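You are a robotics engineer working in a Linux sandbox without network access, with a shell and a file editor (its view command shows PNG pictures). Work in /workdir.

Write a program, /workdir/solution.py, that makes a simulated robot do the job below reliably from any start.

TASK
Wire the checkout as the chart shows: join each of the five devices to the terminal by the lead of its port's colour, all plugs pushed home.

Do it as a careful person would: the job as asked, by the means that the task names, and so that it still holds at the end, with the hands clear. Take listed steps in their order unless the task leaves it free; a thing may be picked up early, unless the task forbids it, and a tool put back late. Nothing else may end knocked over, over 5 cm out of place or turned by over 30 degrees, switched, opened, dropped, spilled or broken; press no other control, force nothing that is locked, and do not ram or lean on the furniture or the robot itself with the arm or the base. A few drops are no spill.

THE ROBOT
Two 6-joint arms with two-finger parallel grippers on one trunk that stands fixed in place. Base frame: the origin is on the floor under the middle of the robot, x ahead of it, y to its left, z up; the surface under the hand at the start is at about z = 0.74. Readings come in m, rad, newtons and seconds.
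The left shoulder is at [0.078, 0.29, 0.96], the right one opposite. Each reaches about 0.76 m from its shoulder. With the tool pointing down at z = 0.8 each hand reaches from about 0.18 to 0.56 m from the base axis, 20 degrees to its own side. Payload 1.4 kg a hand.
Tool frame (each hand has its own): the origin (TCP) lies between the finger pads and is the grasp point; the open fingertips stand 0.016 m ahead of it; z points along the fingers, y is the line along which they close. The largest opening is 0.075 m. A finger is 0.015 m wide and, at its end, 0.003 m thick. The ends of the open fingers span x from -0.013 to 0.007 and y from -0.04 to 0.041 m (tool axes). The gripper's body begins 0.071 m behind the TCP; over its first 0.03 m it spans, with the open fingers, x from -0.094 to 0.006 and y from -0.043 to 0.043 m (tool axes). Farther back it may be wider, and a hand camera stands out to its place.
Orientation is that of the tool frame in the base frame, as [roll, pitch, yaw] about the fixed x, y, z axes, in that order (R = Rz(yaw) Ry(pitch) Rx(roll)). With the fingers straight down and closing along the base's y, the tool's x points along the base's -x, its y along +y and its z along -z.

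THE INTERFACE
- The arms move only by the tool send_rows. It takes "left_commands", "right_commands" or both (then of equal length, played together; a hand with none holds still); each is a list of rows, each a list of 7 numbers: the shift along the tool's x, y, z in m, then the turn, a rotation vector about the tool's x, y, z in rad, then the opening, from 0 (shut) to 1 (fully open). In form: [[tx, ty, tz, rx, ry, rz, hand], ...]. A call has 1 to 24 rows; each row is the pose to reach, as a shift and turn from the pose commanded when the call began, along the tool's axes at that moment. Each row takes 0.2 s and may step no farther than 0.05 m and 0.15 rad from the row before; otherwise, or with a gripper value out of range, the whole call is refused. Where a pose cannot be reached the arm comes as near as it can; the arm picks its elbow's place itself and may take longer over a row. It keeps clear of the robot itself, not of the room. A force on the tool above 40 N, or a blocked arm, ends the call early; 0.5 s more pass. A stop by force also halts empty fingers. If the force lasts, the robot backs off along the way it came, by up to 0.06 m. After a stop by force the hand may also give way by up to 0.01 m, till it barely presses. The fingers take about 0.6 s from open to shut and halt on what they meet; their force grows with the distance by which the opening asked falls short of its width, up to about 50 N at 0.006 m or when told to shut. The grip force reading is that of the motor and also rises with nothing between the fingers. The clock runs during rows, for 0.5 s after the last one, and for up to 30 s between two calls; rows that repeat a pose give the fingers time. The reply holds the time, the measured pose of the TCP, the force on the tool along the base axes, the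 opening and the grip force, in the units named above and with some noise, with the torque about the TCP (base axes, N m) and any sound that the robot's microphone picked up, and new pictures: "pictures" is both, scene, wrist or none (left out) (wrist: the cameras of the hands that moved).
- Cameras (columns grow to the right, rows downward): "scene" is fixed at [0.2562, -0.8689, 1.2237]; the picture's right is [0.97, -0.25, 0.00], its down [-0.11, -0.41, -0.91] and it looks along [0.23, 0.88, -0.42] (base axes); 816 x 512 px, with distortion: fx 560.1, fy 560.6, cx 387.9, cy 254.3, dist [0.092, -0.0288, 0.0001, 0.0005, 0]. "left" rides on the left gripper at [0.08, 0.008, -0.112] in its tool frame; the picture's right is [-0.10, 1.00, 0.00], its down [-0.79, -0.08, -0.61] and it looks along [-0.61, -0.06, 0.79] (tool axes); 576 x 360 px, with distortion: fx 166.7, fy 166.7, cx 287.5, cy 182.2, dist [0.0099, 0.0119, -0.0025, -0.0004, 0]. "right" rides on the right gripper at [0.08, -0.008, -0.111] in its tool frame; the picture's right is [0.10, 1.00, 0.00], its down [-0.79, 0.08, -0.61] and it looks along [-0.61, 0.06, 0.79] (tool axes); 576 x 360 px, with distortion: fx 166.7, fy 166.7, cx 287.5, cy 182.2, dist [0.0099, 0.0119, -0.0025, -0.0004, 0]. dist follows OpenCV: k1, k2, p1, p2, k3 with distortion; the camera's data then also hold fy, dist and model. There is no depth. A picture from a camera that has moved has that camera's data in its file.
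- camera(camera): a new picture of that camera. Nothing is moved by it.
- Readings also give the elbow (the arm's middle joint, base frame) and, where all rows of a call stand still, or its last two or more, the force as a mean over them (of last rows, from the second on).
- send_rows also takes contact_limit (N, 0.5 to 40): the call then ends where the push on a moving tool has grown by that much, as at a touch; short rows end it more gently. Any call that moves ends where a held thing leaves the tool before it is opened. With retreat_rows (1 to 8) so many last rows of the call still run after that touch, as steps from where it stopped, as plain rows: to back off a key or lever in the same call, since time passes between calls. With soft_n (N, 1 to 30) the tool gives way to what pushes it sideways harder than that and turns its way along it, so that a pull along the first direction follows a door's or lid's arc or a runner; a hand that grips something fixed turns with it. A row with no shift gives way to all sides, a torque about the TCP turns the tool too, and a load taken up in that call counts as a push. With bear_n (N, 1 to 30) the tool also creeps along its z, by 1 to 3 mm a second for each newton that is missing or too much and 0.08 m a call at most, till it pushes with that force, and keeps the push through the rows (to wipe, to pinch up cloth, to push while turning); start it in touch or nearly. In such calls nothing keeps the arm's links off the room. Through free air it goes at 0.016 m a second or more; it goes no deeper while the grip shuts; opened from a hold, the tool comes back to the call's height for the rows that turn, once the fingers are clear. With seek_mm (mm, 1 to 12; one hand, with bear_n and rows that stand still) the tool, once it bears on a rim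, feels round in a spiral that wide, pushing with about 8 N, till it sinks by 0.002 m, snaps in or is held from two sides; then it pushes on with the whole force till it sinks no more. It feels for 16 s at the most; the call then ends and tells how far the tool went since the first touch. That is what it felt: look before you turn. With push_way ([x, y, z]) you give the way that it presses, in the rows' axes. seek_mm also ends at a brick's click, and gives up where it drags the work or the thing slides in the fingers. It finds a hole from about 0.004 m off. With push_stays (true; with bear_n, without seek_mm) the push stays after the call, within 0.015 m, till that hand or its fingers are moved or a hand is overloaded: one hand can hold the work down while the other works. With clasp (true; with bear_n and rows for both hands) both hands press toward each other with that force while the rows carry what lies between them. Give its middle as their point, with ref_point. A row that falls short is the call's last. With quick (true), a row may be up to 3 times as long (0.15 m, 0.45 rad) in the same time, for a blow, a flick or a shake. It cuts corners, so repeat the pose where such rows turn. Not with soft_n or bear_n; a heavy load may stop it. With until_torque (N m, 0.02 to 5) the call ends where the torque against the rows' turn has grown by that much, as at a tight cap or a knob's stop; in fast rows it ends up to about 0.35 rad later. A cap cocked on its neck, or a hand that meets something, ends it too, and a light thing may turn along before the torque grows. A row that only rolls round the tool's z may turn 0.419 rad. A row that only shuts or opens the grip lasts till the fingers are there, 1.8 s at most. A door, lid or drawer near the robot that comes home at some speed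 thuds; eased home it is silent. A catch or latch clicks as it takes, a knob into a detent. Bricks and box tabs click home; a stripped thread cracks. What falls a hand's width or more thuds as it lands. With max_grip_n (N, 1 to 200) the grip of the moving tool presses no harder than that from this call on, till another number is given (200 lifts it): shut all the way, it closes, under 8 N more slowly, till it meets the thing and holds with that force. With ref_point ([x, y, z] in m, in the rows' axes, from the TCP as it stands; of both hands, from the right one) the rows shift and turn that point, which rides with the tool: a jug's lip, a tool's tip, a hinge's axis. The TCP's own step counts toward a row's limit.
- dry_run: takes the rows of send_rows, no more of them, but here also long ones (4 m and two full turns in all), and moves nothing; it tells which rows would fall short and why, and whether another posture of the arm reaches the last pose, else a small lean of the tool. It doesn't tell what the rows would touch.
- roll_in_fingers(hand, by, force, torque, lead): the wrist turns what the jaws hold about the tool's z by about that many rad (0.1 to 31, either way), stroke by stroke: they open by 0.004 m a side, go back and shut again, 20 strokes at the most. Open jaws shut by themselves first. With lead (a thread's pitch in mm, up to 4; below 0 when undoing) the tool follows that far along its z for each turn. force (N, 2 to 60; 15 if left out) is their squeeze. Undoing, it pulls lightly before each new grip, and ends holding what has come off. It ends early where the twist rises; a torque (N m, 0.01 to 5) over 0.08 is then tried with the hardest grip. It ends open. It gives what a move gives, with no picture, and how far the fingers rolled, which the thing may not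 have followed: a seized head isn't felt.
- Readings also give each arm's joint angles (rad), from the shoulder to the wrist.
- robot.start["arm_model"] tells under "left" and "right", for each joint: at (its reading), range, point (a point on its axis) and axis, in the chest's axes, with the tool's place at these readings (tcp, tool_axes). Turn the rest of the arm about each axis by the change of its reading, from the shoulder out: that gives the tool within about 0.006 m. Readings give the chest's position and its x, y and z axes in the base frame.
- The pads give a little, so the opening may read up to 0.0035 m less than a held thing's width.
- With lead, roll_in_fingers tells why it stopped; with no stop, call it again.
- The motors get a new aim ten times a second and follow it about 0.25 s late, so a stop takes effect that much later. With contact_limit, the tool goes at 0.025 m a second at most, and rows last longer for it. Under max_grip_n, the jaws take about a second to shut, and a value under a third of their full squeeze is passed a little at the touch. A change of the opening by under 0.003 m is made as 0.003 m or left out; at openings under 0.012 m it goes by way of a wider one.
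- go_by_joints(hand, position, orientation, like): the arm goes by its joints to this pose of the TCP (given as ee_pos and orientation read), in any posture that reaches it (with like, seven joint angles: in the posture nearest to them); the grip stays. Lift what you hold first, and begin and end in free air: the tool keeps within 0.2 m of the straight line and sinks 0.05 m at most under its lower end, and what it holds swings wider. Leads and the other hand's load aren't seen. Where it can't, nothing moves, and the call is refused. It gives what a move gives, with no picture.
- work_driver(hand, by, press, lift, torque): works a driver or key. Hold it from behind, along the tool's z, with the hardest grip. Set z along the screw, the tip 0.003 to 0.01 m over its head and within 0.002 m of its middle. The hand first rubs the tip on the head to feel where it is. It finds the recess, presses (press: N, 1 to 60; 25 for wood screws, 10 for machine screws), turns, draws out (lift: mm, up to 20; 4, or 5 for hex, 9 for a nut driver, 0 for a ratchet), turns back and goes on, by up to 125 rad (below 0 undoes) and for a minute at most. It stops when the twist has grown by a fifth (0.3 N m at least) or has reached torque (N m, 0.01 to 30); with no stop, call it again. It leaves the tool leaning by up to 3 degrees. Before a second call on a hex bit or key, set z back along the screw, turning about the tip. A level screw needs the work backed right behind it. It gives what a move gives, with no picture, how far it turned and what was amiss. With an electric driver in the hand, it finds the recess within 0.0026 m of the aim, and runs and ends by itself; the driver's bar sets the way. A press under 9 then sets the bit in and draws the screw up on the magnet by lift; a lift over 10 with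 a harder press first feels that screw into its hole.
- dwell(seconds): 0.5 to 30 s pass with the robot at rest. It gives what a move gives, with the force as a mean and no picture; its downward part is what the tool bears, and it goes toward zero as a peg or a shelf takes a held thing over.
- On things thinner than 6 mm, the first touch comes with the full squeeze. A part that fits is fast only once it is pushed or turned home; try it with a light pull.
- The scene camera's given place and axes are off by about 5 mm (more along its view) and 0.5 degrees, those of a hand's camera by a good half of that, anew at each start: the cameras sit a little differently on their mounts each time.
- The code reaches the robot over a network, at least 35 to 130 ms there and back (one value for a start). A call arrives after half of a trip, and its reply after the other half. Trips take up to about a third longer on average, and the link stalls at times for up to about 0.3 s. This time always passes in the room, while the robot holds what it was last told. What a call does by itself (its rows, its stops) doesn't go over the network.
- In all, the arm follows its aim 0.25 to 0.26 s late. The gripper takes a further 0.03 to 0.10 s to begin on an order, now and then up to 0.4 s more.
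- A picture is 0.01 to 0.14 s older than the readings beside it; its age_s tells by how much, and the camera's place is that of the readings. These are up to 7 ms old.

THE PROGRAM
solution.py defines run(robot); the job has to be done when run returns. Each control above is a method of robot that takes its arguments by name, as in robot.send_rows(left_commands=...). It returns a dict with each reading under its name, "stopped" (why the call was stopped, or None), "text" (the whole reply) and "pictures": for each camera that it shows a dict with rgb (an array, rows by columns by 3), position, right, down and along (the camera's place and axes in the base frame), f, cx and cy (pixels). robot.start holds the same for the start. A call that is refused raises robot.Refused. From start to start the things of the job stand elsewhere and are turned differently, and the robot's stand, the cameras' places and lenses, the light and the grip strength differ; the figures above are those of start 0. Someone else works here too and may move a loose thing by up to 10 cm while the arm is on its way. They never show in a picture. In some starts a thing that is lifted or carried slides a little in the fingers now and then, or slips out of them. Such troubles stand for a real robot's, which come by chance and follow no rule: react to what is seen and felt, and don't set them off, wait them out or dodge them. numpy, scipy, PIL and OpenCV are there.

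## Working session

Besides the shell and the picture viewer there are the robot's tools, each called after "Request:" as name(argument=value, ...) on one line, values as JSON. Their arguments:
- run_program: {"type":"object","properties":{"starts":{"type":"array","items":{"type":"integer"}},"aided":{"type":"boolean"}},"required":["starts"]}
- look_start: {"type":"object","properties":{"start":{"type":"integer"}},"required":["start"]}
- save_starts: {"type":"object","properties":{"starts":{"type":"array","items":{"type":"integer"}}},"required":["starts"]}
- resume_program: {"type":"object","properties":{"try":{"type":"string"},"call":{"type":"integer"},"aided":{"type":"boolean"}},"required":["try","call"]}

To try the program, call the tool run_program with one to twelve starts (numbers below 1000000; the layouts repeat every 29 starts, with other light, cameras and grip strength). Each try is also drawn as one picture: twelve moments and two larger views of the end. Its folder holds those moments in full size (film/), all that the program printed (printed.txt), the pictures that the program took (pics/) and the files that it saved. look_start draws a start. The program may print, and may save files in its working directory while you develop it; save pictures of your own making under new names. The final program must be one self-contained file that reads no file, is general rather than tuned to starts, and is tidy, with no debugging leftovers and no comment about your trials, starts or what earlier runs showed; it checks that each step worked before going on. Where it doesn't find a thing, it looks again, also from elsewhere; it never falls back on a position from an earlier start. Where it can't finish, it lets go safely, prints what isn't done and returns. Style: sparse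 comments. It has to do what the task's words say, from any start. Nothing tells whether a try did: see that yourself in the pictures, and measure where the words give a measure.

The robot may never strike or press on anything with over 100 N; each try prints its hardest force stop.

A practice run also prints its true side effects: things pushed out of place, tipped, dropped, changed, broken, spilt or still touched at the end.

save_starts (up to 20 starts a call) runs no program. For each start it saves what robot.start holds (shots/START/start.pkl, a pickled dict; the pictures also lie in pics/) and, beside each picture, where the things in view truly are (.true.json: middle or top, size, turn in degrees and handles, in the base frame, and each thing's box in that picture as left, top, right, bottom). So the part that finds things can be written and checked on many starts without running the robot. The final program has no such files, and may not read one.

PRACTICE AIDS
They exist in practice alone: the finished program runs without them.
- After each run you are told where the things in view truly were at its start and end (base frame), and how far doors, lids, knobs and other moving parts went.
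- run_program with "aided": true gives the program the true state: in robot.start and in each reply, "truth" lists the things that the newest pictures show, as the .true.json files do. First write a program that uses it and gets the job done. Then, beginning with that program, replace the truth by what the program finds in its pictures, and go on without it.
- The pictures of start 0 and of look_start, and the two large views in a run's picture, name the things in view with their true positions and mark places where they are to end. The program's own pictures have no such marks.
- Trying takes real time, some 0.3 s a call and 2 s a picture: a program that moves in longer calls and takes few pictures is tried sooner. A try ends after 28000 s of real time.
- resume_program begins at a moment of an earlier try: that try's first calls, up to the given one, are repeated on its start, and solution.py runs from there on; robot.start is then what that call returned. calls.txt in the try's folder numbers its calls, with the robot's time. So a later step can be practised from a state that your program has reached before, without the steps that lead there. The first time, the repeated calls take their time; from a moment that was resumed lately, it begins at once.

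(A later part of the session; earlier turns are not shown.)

```bash
cd /workdir; cat src/d_job.py
```

```text
class Grip:
    """A way to take a plug by its sides. With flip the hand faces the cable; roll is its lean at the port."""

    def __init__(self, arm, tilt, back=0.0, flip=0.0, roll=0.0):
        self.arm, self.tilt, self.back, self.flip, self.roll = arm, tilt, back, flip, roll

    def pose(self, middle, yaw, lift=0.0, rolled=False):
        R = turn(rolled * self.roll * heading(yaw)) @ hand_axes(yaw + self.flip, self.tilt)
        return middle - self.back * heading(yaw) - 0.016 * R[:, 2] + (lift - 0.003) * UP, R


class Hold:
    """A plug in a hand, kept in the frame of that hand's camera."""

    def __init__(self, view, plug):
        self.arm, self.colour, self.width = view.arm, plug.colour, view.opening
        self.roll = 0.0
        self.take(view, plug)

    def take(self, view, plug):
        self.middle, self.axes = (plug.middle - view.eye) @ view.R, view.R.T @ plug.axes

    def plug(self):
        eye, R = self.arm.camera(self.arm.angles())
        return Plug(self.colour, eye + R @ self.middle, R @ self.axes)

    def pose_for(self, middle, axes):
        """The hand's pose that puts the plug there, rolled about its pin if the reach asks for it."""
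        plug = self.plug()
        p, R = self.arm.pose()
        swing = axes @ turn([self.roll, 0, 0]) @ plug.axes.T
        return middle + swing @ (p - plug.middle), swing @ R


class Hands:
    """Looking, taking, carrying and plugging in."""

    def __init__(self, robot):
        self.arms = [Arm(robot, "left"), Arm(robot, "right")]
        self.row = Row(self.arms)
        self.active = None

    def travel(self, arm, p, R, height=0.85):
        """Move an empty hand over the leads to a pose, with the other one out of the way."""
        if arm is not self.active:
            self.stow(self.arms[arm is self.arms[0]])
            self.active = arm
        start, axes = arm.pose()
        swing = np.linalg.norm(turn_between(axes, R))
        if np.linalg.norm((p - start)[:2]) > 0.015 or swing > 0.3:
            if start[2] < height - 0.01:
                arm.move(np.r_[start[:2], height], axes)
            if swing > 2:
                between = np.r_[(start + p)[:2] / 2, max(height, start[2])]
                arm.move(between, hand_axes(np.arctan2(*(between - arm.shoulder)[1::-1]), 0.2))
            if p[2] < height - 0.01:
                arm.move(np.r_[p[:2], height], R)
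        arm.move(p, R)

    def stow(self, arm):
        start, axes = arm.pose()
        rest = np.array([0.33, 0.34 * arm.side, 0.97])
        if np.linalg.norm(start - rest) > 0.03:
            if start[2] < 0.86:
                arm.move(np.r_[start[:2], 0.88], axes)
            arm.move(rest, hand_axes(0.0, 0.35))

    def look(self, arm, rough=False):
        view = arm.picture()
        view.good = self.row.register(view, rough)
        note("look", view)  #D
        return view

    def best_arm(self, p, R):
        return max(self.arms, key=lambda arm: min(arm.ease(p, R), 0.15) + 0.01 * (arm is self.active))

    def reachable(self, arm, place, depth, z, yaw, tilt):
        """The pose in front of the row, or the nearest one along the row that the arm can take."""
        R = hand_axes(self.row.yaw + yaw, tilt)
        for shift in sorted(np.arange(-0.3, 0.31, 0.03), key=abs):
            p = self.row.point(place + shift, depth, z)
            if arm.ease(p, R) > 0.05:
                return p, R
        return None

    def look_down(self, place, depth, z=0.88):
        """A picture of the counter round a spot, from as nearly above it as an arm can get."""
        row = self.row
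        for tilt, back in ((0.0, 0.0), (0.0, -0.05), (0.25, 0.0), (0.25, 0.06)):
            p, R = row.point(place, depth + back - 0.01, z), hand_axes(row.yaw, tilt)
            arm = self.best_arm(p, R)
            if arm.ease(p, R) > 0.03:
                break
        pose = self.reachable(arm, place, depth + back - 0.01, z, 0.0, tilt)
        if not pose:
            raise Trouble("a part of the counter is out of sight")
        arm.grip = 0.0
        self.travel(arm, *pose)
        return self.look(arm)

    def find_row(self):
        for radius, z in ((0.32, 0.88), (0.37, 0.87), (0.29, 0.84)):
            for arm, yaw in zip(self.arms * 2, (0.0, 0.0, 0.75, -0.75)):
                arm.grip = 0.0
                p = (radius + 0.07 * abs(yaw)) * heading(yaw + 0.2 * arm.side * (yaw == 0)) + z * UP
                self.travel(arm, p, hand_axes(yaw, 0.5))
                view = arm.picture()
                if self.row.begin(view):
                    return view
        raise Trouble("the ports were not found")

    def survey(self):
        """Find the ten ports, and let both arms learn their errors from them."""
        row = self.row
        first = self.find_row()
        place = row.spot(first.tcp)[0]
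        stands = [(0.0, 0.17, 0.85, 0.0, 0.55), (0.05, 0.14, 0.83, 0.3, 0.6), (0.12, 0.12, 0.86, -0.3, 0.4)]
        for arm in sorted(self.arms, key=lambda arm: arm is not first.arm):
            arm.grip = 0.0
            for shift, depth, z, yaw, tilt in stands:
                pose = self.reachable(arm, place + shift * arm.side, depth, z, yaw * arm.side, tilt)
                if pose:
                    self.travel(arm, *pose, height=z)
                    view = self.look(arm, rough=True)
                    if view.good:
                        row.discover(view)
        for lap in range(4):
            places = np.linspace(row.places.min() - 0.03, row.places.max() + 0.03, 5 + lap % 2)
            for i, place in enumerate(places if self.active.side < 0 else places[::-1]):
                yaw, tilt = 0.25 * (-1) ** (i + lap), 0.5 + 0.12 * (i % 2)
                arm = self.best_arm(row.point(place, 0.09, 0.82), hand_axes(row.yaw + yaw, tilt))
                pose = self.reachable(arm, place, 0.09, 0.82, yaw, tilt)
                if pose:
                    self.travel(arm, *pose, height=0.82)
                    row.discover(self.look(arm, rough=True))
            for view in row.views:
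                row.discover(view)
                row.measure(view, 0.004)
            complete = row.prune()
            row.adjust(3)
            if complete:
                for arm in self.arms:
                    arm.wall = row.along, row.places.max() + WALL
                return
        raise Trouble("not all ports were found")

    def fits(self, grip, middle, yaw, margin=0.0):
        """Whether a grip can be taken on a plug at that place, clear of the devices and the plugs in them."""
        row, arm = self.row, grip.arm
        p, R = grip.pose(middle, yaw)
        parts = p + np.vstack([HAND, arm.mount[0] + box_corners(0.018)]) @ R.T
        place, depth = row.spot(parts).T
        beside = (place < row.places.min() - 0.07) | (place > row.places.max() + 0.08)
        if np.any((depth < 0.001) & (parts[:, 2] < DEVICE_TOP) & ~beside):
            return False
        for port in row.ports:
            if port.filled and np.any((np.abs(place - row.place(port)) < 0.011) & (depth < 0.04) & (parts[:, 2] < 0.79)):
                return False
        return min(arm.ease(p + lift * UP, R) for lift in (0.0, 0.06)) > margin

    def choose(self, grips, middle, yaw):
        """Those of the grips that can be taken on a plug at that place, the handy ones first."""
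        return sorted((grip for grip in grips if self.fits(grip, middle, yaw)), key=lambda grip: (
            not self.fits(grip, middle, yaw, 0.06), grip.flip + abs(grip.tilt - 0.6),
            -grip.arm.ease(*grip.pose(middle, yaw))))

    def grips(self, middle, yaw):
        return self.choose([Grip(arm, tilt, flip=flip) for flip in (0.0, np.pi) for tilt in (0.6, 0.72, 0.3, 0.0)
                            for arm in self.arms], middle, yaw)

    def pluggers(self, port):
        """The plainest grips that can put a plug into a port. A round pin may be rolled for more reach."""
        row, place = self.row, self.row.place(port)
        middles = [row.point(place, BODY[0] + out, PORT_Z) for out in (0.0, PIN[port.colour] + 0.03)]
        for ways in PLUGGING:
            for roll in (0.0, 0.25, 0.45) if port.colour in ROUND_PINS else (0.0,):
                grips = [Grip(arm, *way, roll=roll * np.sign(place - row.spot(arm.shoulder)[0]))
                         for way in ways for arm in self.arms]
                grips = [grip for grip in grips if all(
                    grip.arm.ease(*grip.pose(middle, row.yaw, rolled=True)) > 0.02 for middle in middles)]
                if grips:
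                    return grips
        return []

    def hover(self, grip, plug):
        """Look at a loose plug from close above it. Gives the plug as it lies now, and the view."""
        arm = grip.arm
        arm.grip = OPEN / 0.075
        p, R = grip.pose(plug.middle, plug.yaw, 0.07)
        self.travel(arm, p, R, height=p[2] if arm.pose()[0][2] < 0.84 else 0.85)
        view = self.look(arm)
        near = [new for new in find_plugs(view, self.row, plug.colour) if np.linalg.norm(new.middle - plug.middle) < 0.025]
        same = fit_plug(view, self.row, plug, LYING * 0.4)
        if same.score > 0.45 and all(np.linalg.norm(new.middle - same.middle) > 0.015 for new in near):
            return same, view
        if not near:
            raise Missed(f"the {plug.colour} plug is not where it was seen")
        return min(near, key=lambda new: np.linalg.norm(new.middle - plug.middle)), view

    def close_on(self, grip, plug, lift, rolled=False):
        """Lower the open fingers round a plug and shut them. Gives a view of it."""
        arm = grip.arm
        miss = arm.lower(*grip.pose(plug.middle, plug.yaw, lift, rolled))
        if np.linalg.norm(miss[:2]) > 0.005 or miss[2] + lift > 0.009:
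            raise Missed(f"the fingers did not get round the {plug.colour} plug")
        arm.set_grip(0.0)
        view = self.look(arm)
        note("shut", arm, grip.pose(plug.middle, plug.yaw, lift)[0], lift)  #D
        if not 0.016 < arm.opening < 0.0188:
            raise Missed(f"the {plug.colour} plug was not gripped squarely")
        return view

    def grasp(self, grip, plug):
        arm, row, colour = grip.arm, self.row, plug.colour
        arm.move(*grip.pose(plug.middle, plug.yaw, 0.032))
        view = self.look(arm)
        plug = fit_plug(view, row, plug, LYING * [0.2, 0.5, 1, 1, 1, 0.3])
        note("low", plug)  #D
        if plug.score < 0.35:
            raise Missed(f"the {colour} plug is not where it was seen")
        view = self.close_on(grip, plug, 0.003 * cable_at(view, plug, (-0.012, 0.008), COLOURS))
        across = view.tool[:, 1]
        middle = plug.middle + across * ((view.tcp - plug.middle) @ across)
        plug = Plug(colour, middle, turn((np.arctan2(-across[0], across[1]) - grip.flip) * UP))
        hold = Hold(view, plug)
        plug = fit_plug(view, row, plug, GRIPPED)
        note("hold", hold, plug)  #D
        hold.take(view, plug)
        return hold

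    def grasp_seated(self, grip, plug):
        arm = grip.arm
        arm.grip = OPEN / 0.075
        self.travel(arm, *grip.pose(plug.middle, plug.yaw, 0.05, True), height=0.83)
        arm.move(*grip.pose(plug.middle, plug.yaw, 0.028, True))
        self.look(arm)
        view = self.close_on(grip, plug, 0.002, True)
        hold = Hold(view, Plug(plug.colour, plug.middle, plug.axes @ turn([grip.roll, 0, 0])))
        hold.roll = grip.roll
        return hold

    def back_out(self, hold, grip):
        """Draw the held plug back along the counter, from under a cable."""
        plug = hold.plug()
        for back in (0.04, 0.025):
            if self.fits(grip, plug.middle - back * plug.axes[:, 0], plug.yaw):
                p, R = hold.arm.pose()
                return hold.arm.move(p - back * plug.axes[:, 0] + 0.002 * UP, R, 0.01)

    def check(self, hold):
        """Look at the held plug. Tells whether it is still where it was in the fingers."""
        view = self.look(hold.arm)
        same = fit_plug(view, self.row, hold.plug(), CARRIED)
        note("check", hold, same)  #D
        if same.score > 0.6:
            return True
        shifts = [(x, 0, z) for x in (-0.005, 0, 0.005) for z in (-0.003, 0, 0.003)]
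        slid = best_fit(view, self.row, hold.plug(), ASKEW, shifts)
        note("slid", hold, slid)  #D
        if slid.score > same.score + 0.25:
            hold.take(view, slid)
            return False
        return same.score > 0.25

    def carried(self, hold, stop):
        """The hand's pose with the plug above a spot, at a yaw."""
        return hold.pose_for(self.row.point(stop[0], stop[1], CARRY_Z), turn(stop[2] * UP))

    def carry(self, hold, place, depth, yaw):
        """Bring the held plug over the others to above a spot. A loose lead is towed well out from the ports."""
        row, plug = self.row, hold.plug()
        start, now = row.spot(plug.middle)
        first, last = (start, max(now, 0.045), yaw + wrap(plug.yaw - yaw)), (place, depth, yaw)
        lanes = [np.linspace(first, last, 2)]
        if len(row.free(hold.colour)) == 2 and abs(place - start) > 0.15:
            lanes[:0] = [np.array([first, (start + share * (place - start), lane, yaw), (place, lane, yaw), last])
                         for lane in (0.19, 0.17, 0.15, 0.13, 0.11) for share in (0.2, 0.5)]
        lanes += [np.array([first, (start + share * (place - start), 0.05, yaw), last]) for share in (0.3, 0.6)]
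        route = next((stops for stops in lanes if all(
            hold.arm.ease(*self.carried(hold, stop)) > 0
            for a, b in zip(stops, stops[1:]) for stop in np.linspace(a, b, 5)[1:])), (first, last))
        note("route", np.round(route, 3).tolist())  #D
        for stop in route:
            hold.arm.move(*self.carried(hold, stop), 0.02)

    def lay(self, hold, place, depth, yaw):
        hold.roll = 0.0
        self.carry(hold, place, depth, yaw)
        p, R = hold.pose_for(self.row.point(place, depth, LEVEL), turn(yaw * UP))
        hold.arm.move(p + 0.02 * UP, R, 0.012)
        hold.arm.lower(p, R)

    def insert(self, hold, grip, port, fussy):
        row, arm = self.row, hold.arm
        place, depth = row.place(port), 0.03 + BODY[0] + PIN[port.colour]
        hold.roll = grip.roll
        self.carry(hold, place + 0.03 * np.sign(row.spot(arm.shoulder)[0] - place), depth, row.yaw)
        if not self.check(hold) and fussy:
            raise Trouble(f"the {hold.colour} plug is askew in the fingers")
        arm.move(*self.carried(hold, (place, depth, row.yaw)), 0.02)
        heights, height = [0.002, -0.002, 0.0], 0.0003
        for _ in range(4):
            arm.move(*self.toward(hold, port, [-0.028, 0, height]), 0.01)
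            self.approach(hold, port, height)
            depths = self.press(hold, port)
            if port.filled:
                return
            plug, miss = hold.plug(), self.offset(hold, port)
            if len(depths) > 3:
                # Wedged: the pin is in the hole, but not in line with it.
                hold.axes = hold.axes @ turn([0, 0.05 if miss[2] > -0.0005 else -0.05, 0])
                hold.middle = hold.middle - hold.axes[:, 2] * (miss[2] + (hold.plug().tip - plug.tip)[2])
                height = 0.0003
            elif abs(depths[0] - 0.002) > 0.002:
                # The camera is least sure along its line of sight; a tip that met the face tells that error.
                hold.middle = hold.middle * (1 - (depths[0] - 0.0015) / (hold.middle @ hold.axes[:, 0]))
            elif heights:
                height = heights.pop(0)
        raise Trouble(f"the {hold.colour} plug did not go in")

    def offset(self, hold, port):
        """The plug's tip from the port's middle: inward, along the row and up."""
        return (hold.plug().tip - self.row.middle(port)) @ turn(self.row.yaw * UP)

    def toward(self, hold, port, offset):
        """The hand's pose that puts the tip at that offset, with the plug pointing down a little."""
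        level = turn(self.row.yaw * UP)
        axes = level @ turn([0, 0.015, 0])
        return hold.pose_for(self.row.middle(port) + level @ offset - axes[:, 0] * (BODY[0] + PIN[port.colour]), axes)

    def approach(self, hold, port, height):
        """Step up to the port until the tip enters or stalls. Steady steps keep the joints' friction on one side."""
        arm, looked, stalls = hold.arm, False, 0
        for _ in range(24):
            if not looked and self.offset(hold, port)[0] > -0.013:
                looked = self.look(arm)
            depth = self.offset(hold, port)[0]
            if depth > 0.004 or stalls == 3:
                break
            arm.shift(*self.toward(hold, port, [depth + (0.006 if depth < -0.009 else 0.003), 0, height]), 0.8)
            stalls = stalls + 1 if depth > -0.005 and self.offset(hold, port)[0] < depth + 0.0007 else 0
            note("step", self, hold, port)  #D

    def press(self, hold, port):
        """Push ever harder, while that helps, until the plug snaps home. Gives the depth after each push."""
        arm, depths = hold.arm, []
        arm.heard.discard("snap")
        for force in (6, 12, 22, 24, 27, 30):
            if force > 22 and (depths[-1] < depths[0] + 0.0013 or depths[-1] < depths[-2] - 0.001 or arm.adrift == 2):
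                break
            q = arm.angles()
            travel = arm.solve(*self.toward(hold, port, self.offset(hold, port) + [0.002, 0, 0]), q)[0] - q
            arm.pulse(hold.plug().tip, force * self.row.inward, travel)
            depths.append(self.offset(hold, port)[0])
            note("lean", self, hold, port, force)  #D
            port.filled = "snap" in arm.heard
            if port.filled:
                break
        arm.relax()
        note("end", self, hold, port)  #D
        return depths

    def pull(self, hold, port):
        """Draw a plug back from its port, ever harder if it is caught."""
        arm = hold.arm
        for force in (6, 13, 16, 19, 23, 0):
            if self.offset(hold, port)[0] < 0:
                port.filled = False
                arm.heard.discard("pop")
                return arm.move(*self.toward(hold, port, self.offset(hold, port) * [0, 1, 1] - [0.028, 0, 0]), 0.01)
            if force:
                arm.pulse(hold.plug().tip, -force * self.row.inward)
        arm.relax()
        raise Trouble(f"the {port.colour} plug did not come out")

    def pinch(self, grip, spot, yaw, way):
        """Pinch a cable that lies on the counter, and draw it that way."""
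        arm, row = grip.arm, self.row
        arm.grip = OPEN / 0.075
        p, R = grip.pose(row.point(*spot, TABLE + 0.002), yaw)
        self.travel(arm, p + 0.03 * UP, R)
        try:
            arm.lower(p, R)
            arm.set_grip(0.0)
            arm.move(p + 0.008 * UP, R, 0.01)
            arm.move(*grip.pose(row.point(*spot + way, TABLE + 0.01), yaw), 0.012)
        finally:
            self.let_go(arm)

    def let_go(self, arm):
        arm.set_grip(0.027)
        p, R = arm.pose()
        back = 0.003 * self.row.inward * (self.row.spot(p)[1] < 0.035)
        arm.move(p + 0.03 * UP - back, R, 0.01)
        arm.move(p + 0.07 * UP - back, R)


def cable_at(view, plug, span, colours):
    """Whether a lead of one of these colours lies beside a plug, along that stretch of it."""
    x, y = np.meshgrid(np.arange(*span, 0.002), np.outer([-1, 1], np.linspace(0.014, 0.02, 4)))
    points = plug.middle + np.dstack([x, y, np.full(x.shape, -0.004)]) @ plug.axes.T
    seen = view.sees(points) & (points[..., 2] < PORT_Z)
    return any(np.any(view.sample(points, colour_mask(view, colour))[seen] > 0.6) for colour in colours)
```

```bash
cd /workdir; cat src/e_plan.py; cat src/z_dev.py; cat dev/m.py dev/mk.sh dev/ev.sh dev/ed.py
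```

```text
class Job(Hands):
    """Decides what to take next, and where to put it."""

    def __init__(self, robot):
        super().__init__(robot)
        self.counter = None
        self.failures, self.misses, self.setbacks, self.shifted = (dict.fromkeys(COLOURS, 0) for _ in range(4))
        self.laid = {colour: [] for colour in COLOURS}
        self.doubtful = set()

    def scan(self, place, depth):
        try:
            self.counter.update(self.look_down(place, depth))
        except Trouble as trouble:
            print(f"A look at the counter failed: {trouble}")
        note("plugs", self)  #D

    def search(self, colour):
        """Look, from ever farther off, until all loose plugs of a colour are known."""
        row, counter, tried = self.row, self.counter, []
        near = [(0, 0), (0.08, -0.04), (-0.08, -0.04), (0.05, 0.07), (-0.05, 0.07)]
        far = [(side * far, 0) for far in (0.18, 0.32, 0.46, 0.6) for side in (1, -1)]
        while counter.missing(colour) and len(tried) < 14:
            spots = counter.whereabouts(colour) + (near if (counter.owner == colour).sum() > 150 else near + far)
            spots = [spot for spot in np.minimum(spots, [row.places.max() + 0.16, 0.21])
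                     if spot[0] > row.places.min() - 0.17 and all(np.linalg.norm(spot - old) > 0.045 for old in tried)]
            if not spots:
                return
            tried.append(spots[0])
            self.scan(*spots[0])

    def order(self):
        """The leads still to be wired: one that is begun, then those with a wide span and a short way."""
        row = self.row

        def rank(colour):
            first, last = map(row.place, row.of_colour(colour))
            places = [row.spot(plug.middle)[0] for plug in self.counter.plugs[colour]]
            way = abs(np.mean(places or self.counter.whereabouts(colour)[0]) - (first + last) / 2)
            return self.failures[colour] // 6, len(row.free(colour)), way - 0.3 * (last - first)

        return sorted((colour for colour in COLOURS if row.free(colour) and self.failures[colour] < 18), key=rank)

    def handle(self, grip, plug, action):
        """Take a loose plug and do something with it, provided that it lies as it was thought to."""
        row, known = self.row, self.counter.plugs[plug.colour]
        others = [other for other in known if other is not plug]
        known.clear()
        seen, view = self.hover(grip, plug)
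        if np.linalg.norm(seen.middle - plug.middle) > 0.015 or abs(wrap(seen.yaw - plug.yaw)) > 0.3:
            known += others + [seen]
            return
        wired = {port.colour for port in row.ports if port.filled} - {plug.colour}
        covered = cable_at(view, seen, (-0.01, 0.045), wired)

        def take():
            hold = self.grasp(grip, seen)
            self.misses[plug.colour] = 0
            if covered:
                note("covered")  #D
                self.back_out(hold, grip)
            return hold

        self.work_on(grip, seen, take, action)

    def work_on(self, grip, plug, take, action):
        """Take a plug, act and let go, whatever happens."""
        row, arm, hold = self.row, grip.arm, None
        try:
            hold = take()
            action(hold)
        except Trouble as trouble:
            note("trouble", trouble)  #D
            if hold and abs(arm.opening - hold.width) < 0.003:
                self.give_up(hold, grip)
            raise
        finally:
            place, depth = row.spot(arm.pose()[0])
            place += np.clip(row.spot(plug.middle)[0] - place, -0.07, 0.07)
            self.counter.forget(plug.colour, np.array([place, max(depth, 0.13)]))
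            self.let_go(arm)

    def give_up(self, hold, grip, dislike=lambda spots: 0.0):
        """Draw a plug back from the row and lay it down."""
        row, plug = self.row, hold.plug()
        if row.spot(plug.tip)[1] < 0.015:
            port = min(row.of_colour(hold.colour), key=lambda port: np.linalg.norm(self.offset(hold, port)))
            self.pull(hold, port)
        place, depth = row.spot(plug.middle)
        spot = self.find_spot(plug, grip, lambda spots: dislike(spots) + 3 * np.maximum(0.14 - spots[..., 1], 0))
        self.lay(hold, *(spot or (place, max(depth, 0.1), plug.yaw)))

    def find_spot(self, plug, grip, dislike, takers=None):
        """The cheapest spot to lay a plug on with this grip, from which one of the takers can take it again."""
        row, counter = self.row, self.counter
        spots, room = counter.spots[::4, ::4], counter.room(plug.colour)[::4, ::4]

        def beyond(spot, distance):
            return np.linalg.norm(spots - spot, axis=-1) - distance

        cost = beyond(row.spot(plug.middle), 0) + dislike(spots)
        cost += 8 * np.maximum(0.032 - room, 0) + 3 * np.maximum(spots[..., 1] - 0.17, 0) + 9 * (spots[..., 1] < 0.07)
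        cost += sum(5 * np.maximum(beyond([row.place(port), 0], 0.19), 0)
                    for port in row.of_colour(plug.colour) if port.filled)
        cost += sum(5 * np.maximum(-beyond(row.spot(other.middle), 0.06), 0)
                    for other in counter.plugs[plug.colour] if other is not plug)
        cost += sum(0.04 * (beyond(spot, 0.03) < 0) for spot in self.laid[plug.colour])
        options = sorted((cost[i, j] + 0.06 * abs(angle), *spots[i, j], row.yaw + angle)
                         for i, j in np.argwhere(cost < 2) for angle in (0.0, 0.5, -0.5, 1.0, -1.0)
                         if abs(wrap(row.yaw + angle - plug.yaw)) < 2)
        takers = takers or [Grip(arm, 0.6) for arm in self.arms]
        for _, place, depth, yaw in options[:1500]:
            middle = row.point(place, depth, LEVEL)
            if self.fits(grip, middle, yaw, 0.03) and any(
                    all(self.fits(taker, middle, yaw + twist, 0.06) for twist in (-0.35, 0.35)) for taker in takers):
                return place, depth, yaw
        return None

    def shift(self, plug, dislike, takers=None):
        """Lay a plug elsewhere."""
        self.shifted[plug.colour] += 1
        for grip in self.grips(plug.middle, plug.yaw)[:5]:
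            spot = self.find_spot(plug, grip, dislike, takers)
            if spot:
                note("shift", self, plug, grip, spot)  #D
                self.laid[plug.colour].append(spot[:2])
                return self.handle(grip, plug, lambda hold: self.lay(hold, *spot))
        raise Stuck(f"the {plug.colour} plug cannot be moved")

    def find_drag(self, colour):
        """A grip, spot, yaw and way for drawing a lead by its cable into the open and toward its ports."""
        row = self.row
        middle = np.mean([row.place(port) for port in row.of_colour(colour)])
        for spot, along in self.counter.strands(colour)[:40:2]:
            ways = np.array([[middle, 0.28] - spot, [middle - spot[0], 0.01], [0, 1]])
            for yaw in along + np.array([0.0, 0.5, -0.5]):
                for grip in self.grips(row.point(*spot, TABLE + 0.002), yaw):
                    for way in 0.08 * ways / np.linalg.norm(ways, axis=1, keepdims=True):
                        if self.fits(grip, row.point(*spot + way, TABLE + 0.01), yaw):
                            return grip, spot, yaw, way
        raise Trouble(f"the {colour} lead is out of reach")

    def drag(self, colour):
        self.scan(*self.find_drag(colour)[1])
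        grip, spot, yaw, way = self.find_drag(colour)
        note("==== drag", colour, grip.arm.name, grip.tilt, spot, round(yaw, 2), way)  #D
        self.counter.forget(colour, spot + way / 2)
        self.pinch(grip, spot, yaw, way)

    def clear_way(self, colour, order):
        """Move one plug from where this lead is going to lie. Tells whether there was one."""
        row, counter = self.row, self.counter
        blockers = [plug for other in order if other != colour and self.shifted[other] < 6
                    for plug in counter.plugs[other] if counter.cover(colour, row.spot(plug.middle)) < 1]
        if not blockers:
            return False
        plug = max(blockers, key=lambda plug: (bool(self.grips(plug.middle, plug.yaw)), row.spot(plug.middle)[1]))
        earlier = order[1:order.index(plug.colour)]
        try:
            self.shift(plug, lambda spots: 9.0 * (counter.cover(colour, spots) < 1.17)
                       + 0.08 * np.any([counter.cover(other, spots) < 1.17 for other in earlier], 0))
        except Trouble as trouble:
            note("TROUBLE", trouble)  #D
            self.count(plug.colour, trouble)
        return True

    def wire(self, colour):
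        """Plug in one plug of a lead, or bring it within reach of the arm that can. The plug that leads goes first."""
        row, failures = self.row, self.failures[colour]
        plugs = sorted(self.counter.plugs[colour], key=lambda plug: row.spot(plug.middle)[0])
        ports = row.free(colour)
        if not plugs:
            raise Stuck(f"no {colour} plug was found")
        if len(plugs) < len(ports):
            ports = [ports[int(row.spot(plugs[0].middle)[0] > self.counter.whereabouts(colour)[0])]]
        pairs = list(zip(plugs, ports))
        if (sum(row.place(port) - row.spot(plug.middle)[0] for plug, port in pairs) > 0) != (failures % 8 > 5):
            pairs.reverse()
        plug, port = pairs[0]
        takers = self.pluggers(port)
        if not takers:
            raise Trouble(f"a {colour} port is out of reach")
        for grip in self.choose(takers, plug.middle, plug.yaw) if abs(wrap(plug.yaw - row.yaw)) < 2 else ():
            note("wire", self, plug, grip, port)  #D
            return self.handle(grip, plug, lambda hold: self.insert(hold, grip, port, failures % 3 < 2))
        if len(pairs) == 1 or self.grips(plug.middle, plug.yaw):
            return self.shift(plug, lambda spots: 1.3 * np.maximum(np.abs(spots[..., 0] - row.place(port)) - 0.12, 0),
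                              takers)
        other = pairs[1][0]
        self.shift(other, lambda spots: 3 * np.maximum(row.spot(other.middle)[1] + 0.08 - spots[..., 1], 0))

    def look_at_seat(self, place):
        """A close picture of the plugs round a place of the row, with landmarks if that can be had."""
        row, view = self.row, None
        for tilt, depth, near in ((0.15, 0.03, 0.01), (0.4, 0.045, 0.01), (0.6, 0.06, 0.04), (0.6, 0.07, 0.3)):
            arm = self.best_arm(row.point(place, depth, 0.832), hand_axes(row.yaw, tilt))
            pose = self.reachable(arm, place, depth, 0.832, 0.0, tilt)
            if pose and abs(row.spot(pose[0])[0] - place) < near:
                arm.grip = 0.0
                self.travel(arm, *pose, height=0.832)
                view = self.look(arm)
                if len(view.marks) >= 2:
                    break
        if view is None:
            raise Trouble("a port is out of sight")
        return view

    def inspect(self, ports):
        """See which of these ports hold a plug, and push home one that stands out. Tells whether all was as thought."""
        row, view, proud, right = self.row, None, [], True
        way = -self.active.side
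        for port in sorted(ports, key=lambda port: way * row.place(port)):
            seat = row.seat(port)
            if view is None or abs((view.eye - seat.middle) @ row.along) > 0.06:
                view = self.look_at_seat(row.place(port) + 0.025 * way)
            fits = [best_fit(view, row, seat, SEATED, [(-out, 0, 0)]) for out in (0.0, 0.003, 0.006, 0.01)]
            out, plug = max((((seat.middle - plug.middle) @ row.inward, plug) for plug in fits),
                            key=lambda fit: fit[1].score - (fit[0] < -0.0012) - 5 * fit[0])
            note("seat", self, port, plug)  #D
            bare = view.plate(row.middle(port), row.along, port.colour, 0.003)[1]
            there = bare < 0.55 if port.filled else bare < 0.4 and plug.score > 0.35
            if there and port.pushes < 3 and (not port.filled or out > (0.0035 if port.pushes else 0.0015)):
                proud.append((port, Plug(port.colour, seat.middle - max(out, 0) * row.inward, seat.axes)))
            elif port.filled and not there:
                port.filled = right = False
                self.counter.forget(port.colour, np.array([row.place(port), 0.1]))
        for port, plug in proud:
            self.push_home(port, plug)
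        return right and not proud

    def work_on_seated(self, port, plug, action):
        takers = self.pluggers(port)
        if not takers:
            raise Trouble(f"a {port.colour} port is out of reach")
        grip = max(takers, key=lambda grip: grip.arm.ease(*grip.pose(plug.middle, plug.yaw, rolled=True)) - grip.tilt)
        note("wire", self, plug, grip, port)  #D
        self.work_on(grip, plug, lambda: self.grasp_seated(grip, plug), lambda hold: action(hold, grip))

    def push_home(self, port, plug):
        """Push on a plug that stands out. One that had not snapped in before and does not now is taken out."""
        latched = port.filled and not port.pushes
        port.pushes += 1

        def action(hold, grip):
            self.press(hold, port)
            port.filled |= latched
            if not port.filled:
                self.give_up(hold, grip)

        self.work_on_seated(port, plug, action)

    def tow_out(self, port):
        """Unplug a lead whose other plug cannot be brought to its port, and tow it into the open."""
        self.work_on_seated(port, self.row.seat(port), lambda hold, grip: self.give_up(
            hold, grip, lambda spots: 3 * np.maximum(0.19 - spots[..., 1], 0)))

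    def count(self, colour, trouble):
        """Keep track of what goes wrong with a lead."""
        self.failures[colour] += 1
        self.setbacks[colour] += 1
        self.misses[colour] += isinstance(trouble, Missed) + isinstance(trouble, Stuck)
        if isinstance(trouble, Stuck) and self.counter.missing(colour):
            self.doubtful.update(self.row.of_colour(colour))

    def step(self, order):
        """Do the next thing toward wiring the first of these leads."""
        row, colour = self.row, order[0]
        for other in order:
            if self.misses[other] > 1:
                self.misses[other] = 0
                self.search(other)
                return self.drag(other)
        for other in order:
            if other == colour or self.counter.missing(other) == 2 and self.failures[other] < 3:
                self.search(other)
        seated = [port for port in row.of_colour(colour) if port.filled]
        if seated and self.setbacks[colour] > 5:
            self.setbacks[colour] = 0
            self.tow_out(seated[0])
        elif seated or not self.clear_way(colour, order):
            self.wire(colour)

    def work(self):
        row = self.row
        self.survey()
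        self.counter = Counter(row)
        places = np.linspace(row.places.min() - 0.05, row.places.max() + 0.05, 5)
        for place in places if self.active.side < 0 else places[::-1]:
            self.scan(place, 0.15)
        for colour in COLOURS:
            self.search(colour)
        for _ in range(140):
            order = self.order()
            if sum(self.failures.values()) > 14: break  #D
            if not order or any("pop" in arm.heard for arm in self.arms):
                self.doubtful.update(port for port in row.ports if port.filled)
            try:
                if self.doubtful or not order:
                    ports, self.doubtful = self.doubtful, set()
                    for arm in self.arms:
                        arm.heard.clear()
                    if self.inspect(ports) and not order:
                        return
                else:
                    self.step(order)
            except Trouble as trouble:
                note("TROUBLE", trouble)  #D
                if order:
                    self.count(order[0], trouble)







import pickle, time, traceback
np.set_printoptions(precision=4, suppress=True, linewidth=170)
LOG = []; EV = []
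NOTES = open('notes.txt', 'w')
def say(*a): print(*a, file=NOTES, flush=True)
class Rec:
    def __init__(s, robot):
        s.robot = robot; s.Refused = robot.Refused; s.start = robot.start; LOG.append(robot.start); s.n = 0; s.last = robot.start; s.truth = robot.start.get('truth', [])
    def send_rows(s, **k):
        r = s.robot.send_rows(**k); s.n += 1; r['call'] = s.n; r['args'] = k; LOG.append(r); s.last = r
        if r.get('truth') and r.get('pictures'): s.truth = r['truth']
        if s.n > 1500: raise RuntimeError('cap')
        if r['stopped']: say(s.n, '  STOPPED', r['stopped'][:70])
        if 'heard' in r['text']: say(s.n, '  ', heard(r))
        return r
    def camera(s, **k):
        s.n += 1; r = s.robot.camera(**k); LOG.append(dict(call=s.n)); return r
def mm(x): return np.round(np.array(x) * 1000, 1)
def heard(r): return [l for l in r['text'].split('\n') if 'heard' in l]
def note(tag, *a):
    n = REC.n
    if tag == 'look':
        v = a[0]; v.call = n; v.reply = {k: x for k, x in REC.last.items() if k != 'pictures'}; v.command = v.arm.command
        say(n, 'look', v.arm.name, len(v.marks), mm(v.slack))
    elif tag == 'plugs':
        j = a[0]; say(n, 'plugs', ' '.join(c[0] + ':' + ','.join('(%.0f %.0f %.0f)' % (*j.row.spot(p.middle) * 1000, np.degrees(wrap(p.yaw - j.row.yaw))) for p in ps) for c, ps in j.counter.plugs.items()))
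    elif tag == 'low': say(n, 'low', a[0].middle, round(np.degrees(a[0].yaw), 1), round(a[0].score, 2))
    elif tag == 'shut': say(n, 'shut', mm(a[0].pose()[0] - a[1]), a[0].opening, 'lift', a[2])
    elif tag in ('shift', 'wire'):
        j, p, g, t = a; say(n, '====', tag, p.colour, mm(j.row.spot(p.middle)), round(np.degrees(wrap(p.yaw - j.row.yaw))), g.arm.name, g.tilt, 'f'*round(g.flip/3)+'r'*round(abs(g.roll)*4), '->', (mm(t[:2]), round(np.degrees(t[2] - j.row.yaw))) if tag == 'shift' else mm(j.row.place(t)), 't', REC.last['t'])
    elif tag == 'seat':
        j, port, p = a; s = j.row.seat(port); say(n, 'seat', port.colour, mm(j.row.place(port)), mm((p.middle - s.middle) @ s.axes), round(p.score, 2))
    elif tag in ('hold', 'check', 'slid'):
        h, p = a; o = h.plug(); P, R = h.arm.pose()
        say(n, tag, 'moved', mm((p.middle - o.middle) @ o.axes), np.degrees(o.axes.T @ turn_between(o.axes, p.axes)).round(1), 'tip', mm((p.tip - o.tip) @ o.axes), 'score %.2f' % p.score, 'from tcp', mm((p.middle - P) @ p.axes), 'pitch %.1f' % np.degrees(p.axes[2, 0]))
    elif tag in ('step', 'lean', 'end'):
        j, h, port = a[:3]; e = np.degrees(turn_between(turn(j.row.yaw * UP), h.plug().axes)).round(1); pl = h.plug()
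        T = [t for t in REC.last.get('truth', []) if t['name'] == port.colour + ' plug']
        t = min(T, key=lambda t: np.linalg.norm(t['centre'] - pl.middle)) if T else None
        EV.append((n, tag, port.colour, j.row.place(port), h.arm.name, j.offset(h, port), pl.middle, pl.axes, t, a[3:], 'snap' in h.arm.heard))
        say(n, ' ', tag, mm(j.offset(h, port)), e, *a[3:], *((mm(t['centre']), t['yaw'], t['tilt']) if t else ()))
    else: say(n, tag, *a)
def save(job):
    for a in job.arms: a.robot = None
    for v in job.row.views: v.rgb = np.clip(v.rgb * 0.7 + 0.5, 0, 255).astype(np.uint8)
    def plain(o): return {k: x for k, x in o.__dict__.items() if k not in ('arm', 'marks', 'robot')}
    for r in LOG[1:]:
        for k, p in r.get('pictures', {}).items(): p['rgb'] = None
    pickle.dump(dict(log=LOG, ev=EV, arms=[plain(a) for a in job.arms], row=(job.row.yaw, job.row.distance, job.row.places), ports=[plain(p) for p in job.row.ports],
        views=[dict(plain(v), side=v.arm.name, marks=[(job.row.ports.index(m[0]), *m[1:]) for m in v.marks]) for v in job.row.views]), open('log.pkl', 'wb'))
def run(robot):
    global REC
    REC = Rec(robot); job = Job(REC)
    try: main(job)
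    except Exception as e: say(traceback.format_exc()); print('CRASH', repr(e)[:100])
    print('cpu', time.process_time(), 'FILLED', sum(p.filled for p in job.row.ports), job.failures); save(job)
def main(job):
    job.work()
    for arm in job.arms: job.stow(arm)
#!/bin/bash
cd /workdir; cat src/[a-e]_*.py src/z_dev.py $1 > solution.py; python3 -m py_compile solution.py
#!/bin/bash
# events of a run: ev.sh run [from] [to]
f=runs/$1/notes.txt; [ -f $f ] || f=runs/$1/printed.txt
grep -E "====|  end|TROUBLE|slid|pop|STOPPED" $f | grep -v "^ " | awk -v a=${2:-0} -v b=${3:-99999} '$1>=a && $1<=b' | sed -E 's/array//; s/stopped in row//; s/the commanded pos.*//; s/ t [0-9.]+$//; s/ +/ /g; s/\.[0-9]?([] ,])/\1/g; s/\[ /[/g; s/==== //' | cut -c1-110
def sub(f,a,b):
    s=open(f).read(); assert s.count(a)==1,(f,a,s.count(a)); open(f,'w').write(s.replace(a,b))
def cut(f,a,b,new):
    s=open(f).read(); i=s.index(a); j=s.index(b,i) if b else len(s); open(f,'w').write(s[:i]+new+s[j:])
A='src/a_arm.py'; B='src/b_view.py'; C='src/c_plug.py'; D='src/d_job.py'; E='src/e_plan.py'; Z='src/z_dev.py'
```

```bash
cd /workdir; dev/mk.sh dev/m.py; cp -r src src_026
```

```text
(no output)
```

Request:
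run_program(starts=[15,16,17], aided=true)

```text
start 15: the program ran to its end; ended at 942 s after 770 calls; force stops 0; side effects: none; picture: runs/026_start15/film.png
truly, at the start (base frame, m): blue lead middle [0.421, 0.142, 0.743]; blue plug middle [0.461, 0.193, 0.748], turned -94.0 degrees; blue plug middle [0.453, 0.086, 0.748], turned -94.0 degrees; red lead middle [0.457, -0.013, 0.743]; red plug middle [0.496, 0.038, 0.748], turned -94.0 degrees; red plug middle [0.488, -0.069, 0.748], turned -94.0 degrees; green lead middle [0.32, 0.164, 0.743]; green plug middle [0.367, 0.207, 0.748], turned -104.0 degrees; green plug middle [0.34, 0.102, 0.748], turned -104.0 degrees; yellow lead middle [0.309, -0.27, 0.743]; yellow plug middle [0.326, -0.209, 0.748], turned -74.0 degrees; yellow plug middle [0.357, -0.312, 0.748], turned -74.0 degrees; white lead middle [0.346, -0.1, 0.743]; white plug middle [0.345, -0.035, 0.748], turned -54.0 degrees; white plug middle [0.408, -0.123, 0.748], turned -54.0 degrees
truly, at the end (base frame, m): blue lead middle [0.462, 0.141, 0.764]; blue plug middle [0.511, 0.244, 0.774], turned -89.0 degrees; blue plug middle [0.511, 0.036, 0.774], turned -91.0 degrees; red lead middle [0.473, 0.11, 0.765]; red plug middle [0.509, 0.142, 0.774], turned -89.0 degrees; red plug middle [0.509, 0.072, 0.775], turned -89.0 degrees; green lead middle [0.471, -0.089, 0.761]; green plug middle [0.509, -0.036, 0.774], turned -90.0 degrees; green plug middle [0.509, -0.145, 0.774], turned -90.0 degrees; yellow lead middle [0.461, -0.113, 0.766]; yellow plug middle [0.509, 0.0, 0.774], turned -90.0 degrees; yellow plug middle [0.509, -0.225, 0.774], turned -90.0 degrees; white lead middle [0.461, -0.188, 0.767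]; white plug middle [0.511, -0.072, 0.774], turned -90.0 degrees; white plug middle [0.511, -0.305, 0.774], turned -91.0 degrees; orange t-shirt middle [0.461, -0.558, 0.766], its own corners (two of the hem, then the upper outer ends) [[0.468, -0.54, 0.741], [0.41, -0.574, 0.741], [0.374, -0.596, 0.745], [0.534, -0.492, 0.741]], the middle of its top edge [0.346, -0.558, 0.741], 24% lying open
cpu 32.791088718 FILLED 10 {'red': 1, 'blue': 0, 'green': 0, 'yellow': 0, 'white': 0}

start 16: the program ran to its end; ended at 944 s after 759 calls; force stops 3, the hardest at 42 N; side effects: none; picture: runs/026_start16/film.png
truly, at the start (base frame, m): blue lead middle [0.355, 0.106, 0.743]; blue plug middle [0.415, 0.13, 0.748], turned -124.0 degrees; blue plug middle [0.355, 0.041, 0.748], turned -124.0 degrees; red lead middle [0.448, 0.081, 0.747]; red plug middle [0.487, 0.133, 0.748], turned -95.0 degrees; red plug middle [0.478, 0.025, 0.748], turned -95.0 degrees; green lead middle [0.491, 0.406, 0.743]; green plug middle [0.552, 0.426, 0.748], turned -129.0 degrees; green plug middle [0.484, 0.341, 0.748], turned -129.0 degrees; yellow lead middle [0.343, -0.288, 0.743]; yellow plug middle [0.347, -0.224, 0.748], turned -61.0 degrees; yellow plug middle [0.399, -0.318, 0.748], turned -61.0 degrees; white lead middle [0.432, -0.068, 0.743]; white plug middle [0.474, -0.018, 0.748], turned -95.0 degrees; white plug middle [0.464, -0.126, 0.748], turned -95.0 degrees
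truly, at the end (base frame, m): blue lead middle [0.447, 0.182, 0.772]; blue plug middle [0.511, 0.295, 0.774], turned -90.0 degrees; blue plug middle [0.511, 0.086, 0.774], turned -90.0 degrees; red lead middle [0.474, 0.156, 0.765]; red plug middle [0.509, 0.193, 0.774], turned -89.0 degrees; red plug middle [0.509, 0.122, 0.774], turned -90.0 degrees; green lead middle [0.471, -0.039, 0.761]; green plug middle [0.509, 0.013, 0.774], turned -89.0 degrees; green plug middle [0.509, -0.095, 0.774], turned -90.0 degrees; yellow lead middle [0.462, -0.064, 0.765]; yellow plug middle [0.509, 0.049, 0.774], turned -88.0 degrees; yellow plug middle [0.509, -0.175, 0.774], turned -90.0 degrees; white lead middle [0.461, -0.139, 0.767]; white plug middle [0.511, -0.022, 0.774], turned -90.0 degrees; white plug middle [0.511, -0.255, 0.774], turned -90.0 degrees; orange t-shirt middle [0.461, -0.508, 0.766], its own corners (two of the hem, then the upper outer ends) [[0.468, -0.49, 0.741], [0.41, -0.524, 0.741], [0.374, -0.546, 0.745], [0.534, -0.442, 0.741]], the middle of its top edge [0.346, -0.508, 0.741], 24% lying open
A look at the counter failed: the left arm cannot reach that far
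cpu 47.865935219 FILLED 10 {'red': 5, 'blue': 3, 'green': 0, 'yellow': 0, 'white': 0}

start 17: the program ran to its end; ended at 809 s after 642 calls; force stops 1, the hardest at 40 N; side effects: none; picture: runs/026_start17/film.png
truly, at the start (base frame, m): blue lead middle [0.398, 0.148, 0.743]; blue plug middle [0.455, 0.179, 0.748], turned -117.0 degrees; blue plug middle [0.406, 0.083, 0.748], turned -116.0 degrees; red lead middle [0.404, -0.011, 0.743]; red plug middle [0.453, 0.031, 0.748], turned -107.0 degrees; red plug middle [0.422, -0.073, 0.748], turned -107.0 degrees; green lead middle [0.44, 0.299, 0.743]; green plug middle [0.476, 0.351, 0.748], turned -92.0 degrees; green plug middle [0.472, 0.243, 0.748], turned -92.0 degrees; yellow lead middle [0.305, -0.292, 0.743]; yellow plug middle [0.324, -0.231, 0.748], turned -75.0 degrees; yellow plug middle [0.352, -0.335, 0.748], turned -75.0 degrees; white lead middle [0.449, -0.174, 0.743]; white plug middle [0.491, -0.124, 0.748], turned -95.0 degrees; white plug middle [0.481, -0.232, 0.748], turned -95.0 degrees
truly, at the end (base frame, m): blue lead middle [0.464, 0.14, 0.766]; blue plug middle [0.511, 0.245, 0.774], turned -90.0 degrees; blue plug middle [0.511, 0.036, 0.774], turned -91.0 degrees; red lead middle [0.474, 0.105, 0.761]; red plug middle [0.509, 0.143, 0.774], turned -90.0 degrees; red plug middle [0.509, 0.072, 0.774], turned -90.0 degrees; green lead middle [0.471, -0.089, 0.76]; green plug middle [0.509, -0.036, 0.774], turned -90.0 degrees; green plug middle [0.509, -0.145, 0.774], turned -90.0 degrees; yellow lead middle [0.461, -0.113, 0.765]; yellow plug middle [0.509, -0.001, 0.774], turned -89.0 degrees; yellow plug middle [0.509, -0.225, 0.774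], turned -90.0 degrees; white lead middle [0.461, -0.189, 0.767]; white plug middle [0.511, -0.072, 0.774], turned -90.0 degrees; white plug middle [0.511, -0.305, 0.774], turned -90.0 degrees; orange t-shirt middle [0.461, -0.558, 0.766], its own corners (two of the hem, then the upper outer ends) [[0.468, -0.54, 0.741], [0.41, -0.574, 0.741], [0.374, -0.596, 0.745], [0.534, -0.492, 0.741]], the middle of its top edge [0.346, -0.558, 0.741], 24% lying open
cpu 40.838581007 FILLED 10 {'red': 0, 'blue': 0, 'green': 1, 'yellow': 0, 'white': 1}
```

```bash
cd /workdir; dev/ev.sh 026_start16
```

```text
57 shift red [135 38] -6 left 0 -> (([261, 160 ]), 0)
84 shift blue [183 155] 19 left 0 -> (([261, 96 ]), 0)
98 TROUBLE the fingers did not get round the blue plug
100 shift red [170 134] 22 left 0 -> (([37, 112 ]), 0)
115 TROUBLE the fingers did not get round the red plug
118 shift blue [184 149] 15 left 0 -> (([293, 112 ]), 0)
132 TROUBLE the fingers did not get round the blue plug
136 drag blue left 0 [0.0629 0.1983] 2.58 [0.0798 0.0062]
146 STOPPED 1 (left hand): the force on the tool passed its limit a
149 TROUBLE the left arm was stopped: 1 (left hand): the force on the tool passed its limit at 40 N (the readi
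149 wire white [-123 63] -7 right 0 -> -254.0
188 end [15 0 1] [0 -0 -0] [511 -255 774] -90 90
193 wire white [-134 182] 65 right 0 -> -20.4
227 end [16 -0 -0] [0 0 -0] [511 -22 774] -90 90
230 wire red [171 126] 21 left 0 -> 123.3
246 TROUBLE the fingers did not get round the red plug
251 drag red left 0 [0.253 0.2152] -2.36 [-0.0796 0.0085]
262 STOPPED 1 (left hand): the force on the tool passed its limit a
265 TROUBLE the left arm was stopped: 1 (left hand): the force on the tool passed its limit at 42 N (the readi
265 wire blue [181 147] 11 left 0 -> 296.5
302 end [12 -0 -0] [-0 0 0 ] [511 295 774] -90 90
307 wire blue [214 197 ] -104 left 0 -> 87.4
343 end [14 0 -0] [-0 0 0] [511 86 774] -90 90
350 wire red [240 80] -70 left 0 -> 123.8
366 slid moved [4 3 1] [-0 5 -0] tip [4 3 -0] score 0.47 from tcp [14 4 -10] pitch -6.1
373 TROUBLE the left arm fell short
375 wire red [204 105] 21 left 0 -> 123.8
386 STOPPED 3 (left hand): the force on the tool passed its limit a
389 TROUBLE the left arm was stopped: 3 (left hand): the force on the tool passed its limit at 40 N (the readi
391 wire red [215 96] 25 left 0 -> 123.8
426 STOPPED 10 (left hand): the arm was blocked; 
427 end [4 1 1] [-0 1 0 ] [505 122 776] -90 85
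443 end [8 0 0] [0 0 0 ] [509 122 775] -90 88
448 wire red [251 72 ] 29 left 0 -> 195.0
465 slid moved [1 -0 4] [0 -12 0] tip [1 0 9] score 0.87 from tcp [10 0 -11] pitch 11.9
483 end [10 -0 -0 ] [-0 -0 0] [509 193 774] -90 90
486 wire yellow [-221 176] 29 right 0 -> 51.6
524 end [11 -0 -0] [0 0 0] [509 50 774] -90 89
529 shift yellow [-72 143] -77 left 0 -> (([-74, 144 ]), 0)
557 shift yellow [-73 122] -71 left 0 -> (([-74, 112 ]), 0)
585 wire yellow [-76 102] -54 right 0 -> -173.7
619 end [9 -0 -0 ] [0 0 0] [509 -175 774] -90 90
634 wire green [343 41] -40 left 0 -> -93.3
669 end [8 0 0] [0 0 0] [509 -95 774] -90 90
674 wire green [32 145] 77 right 0 -> 16.0
710 end [11 -0 -0] [0 0 -0] [509 14 774] -90 90
725 wire blue [297 18] 0 left 0 -> 297.3
741 STOPPED 10 (left hand): the arm was blocked; 
742 end [14 -0 0] [-0 0 0] [511 295 774] -90 91
```

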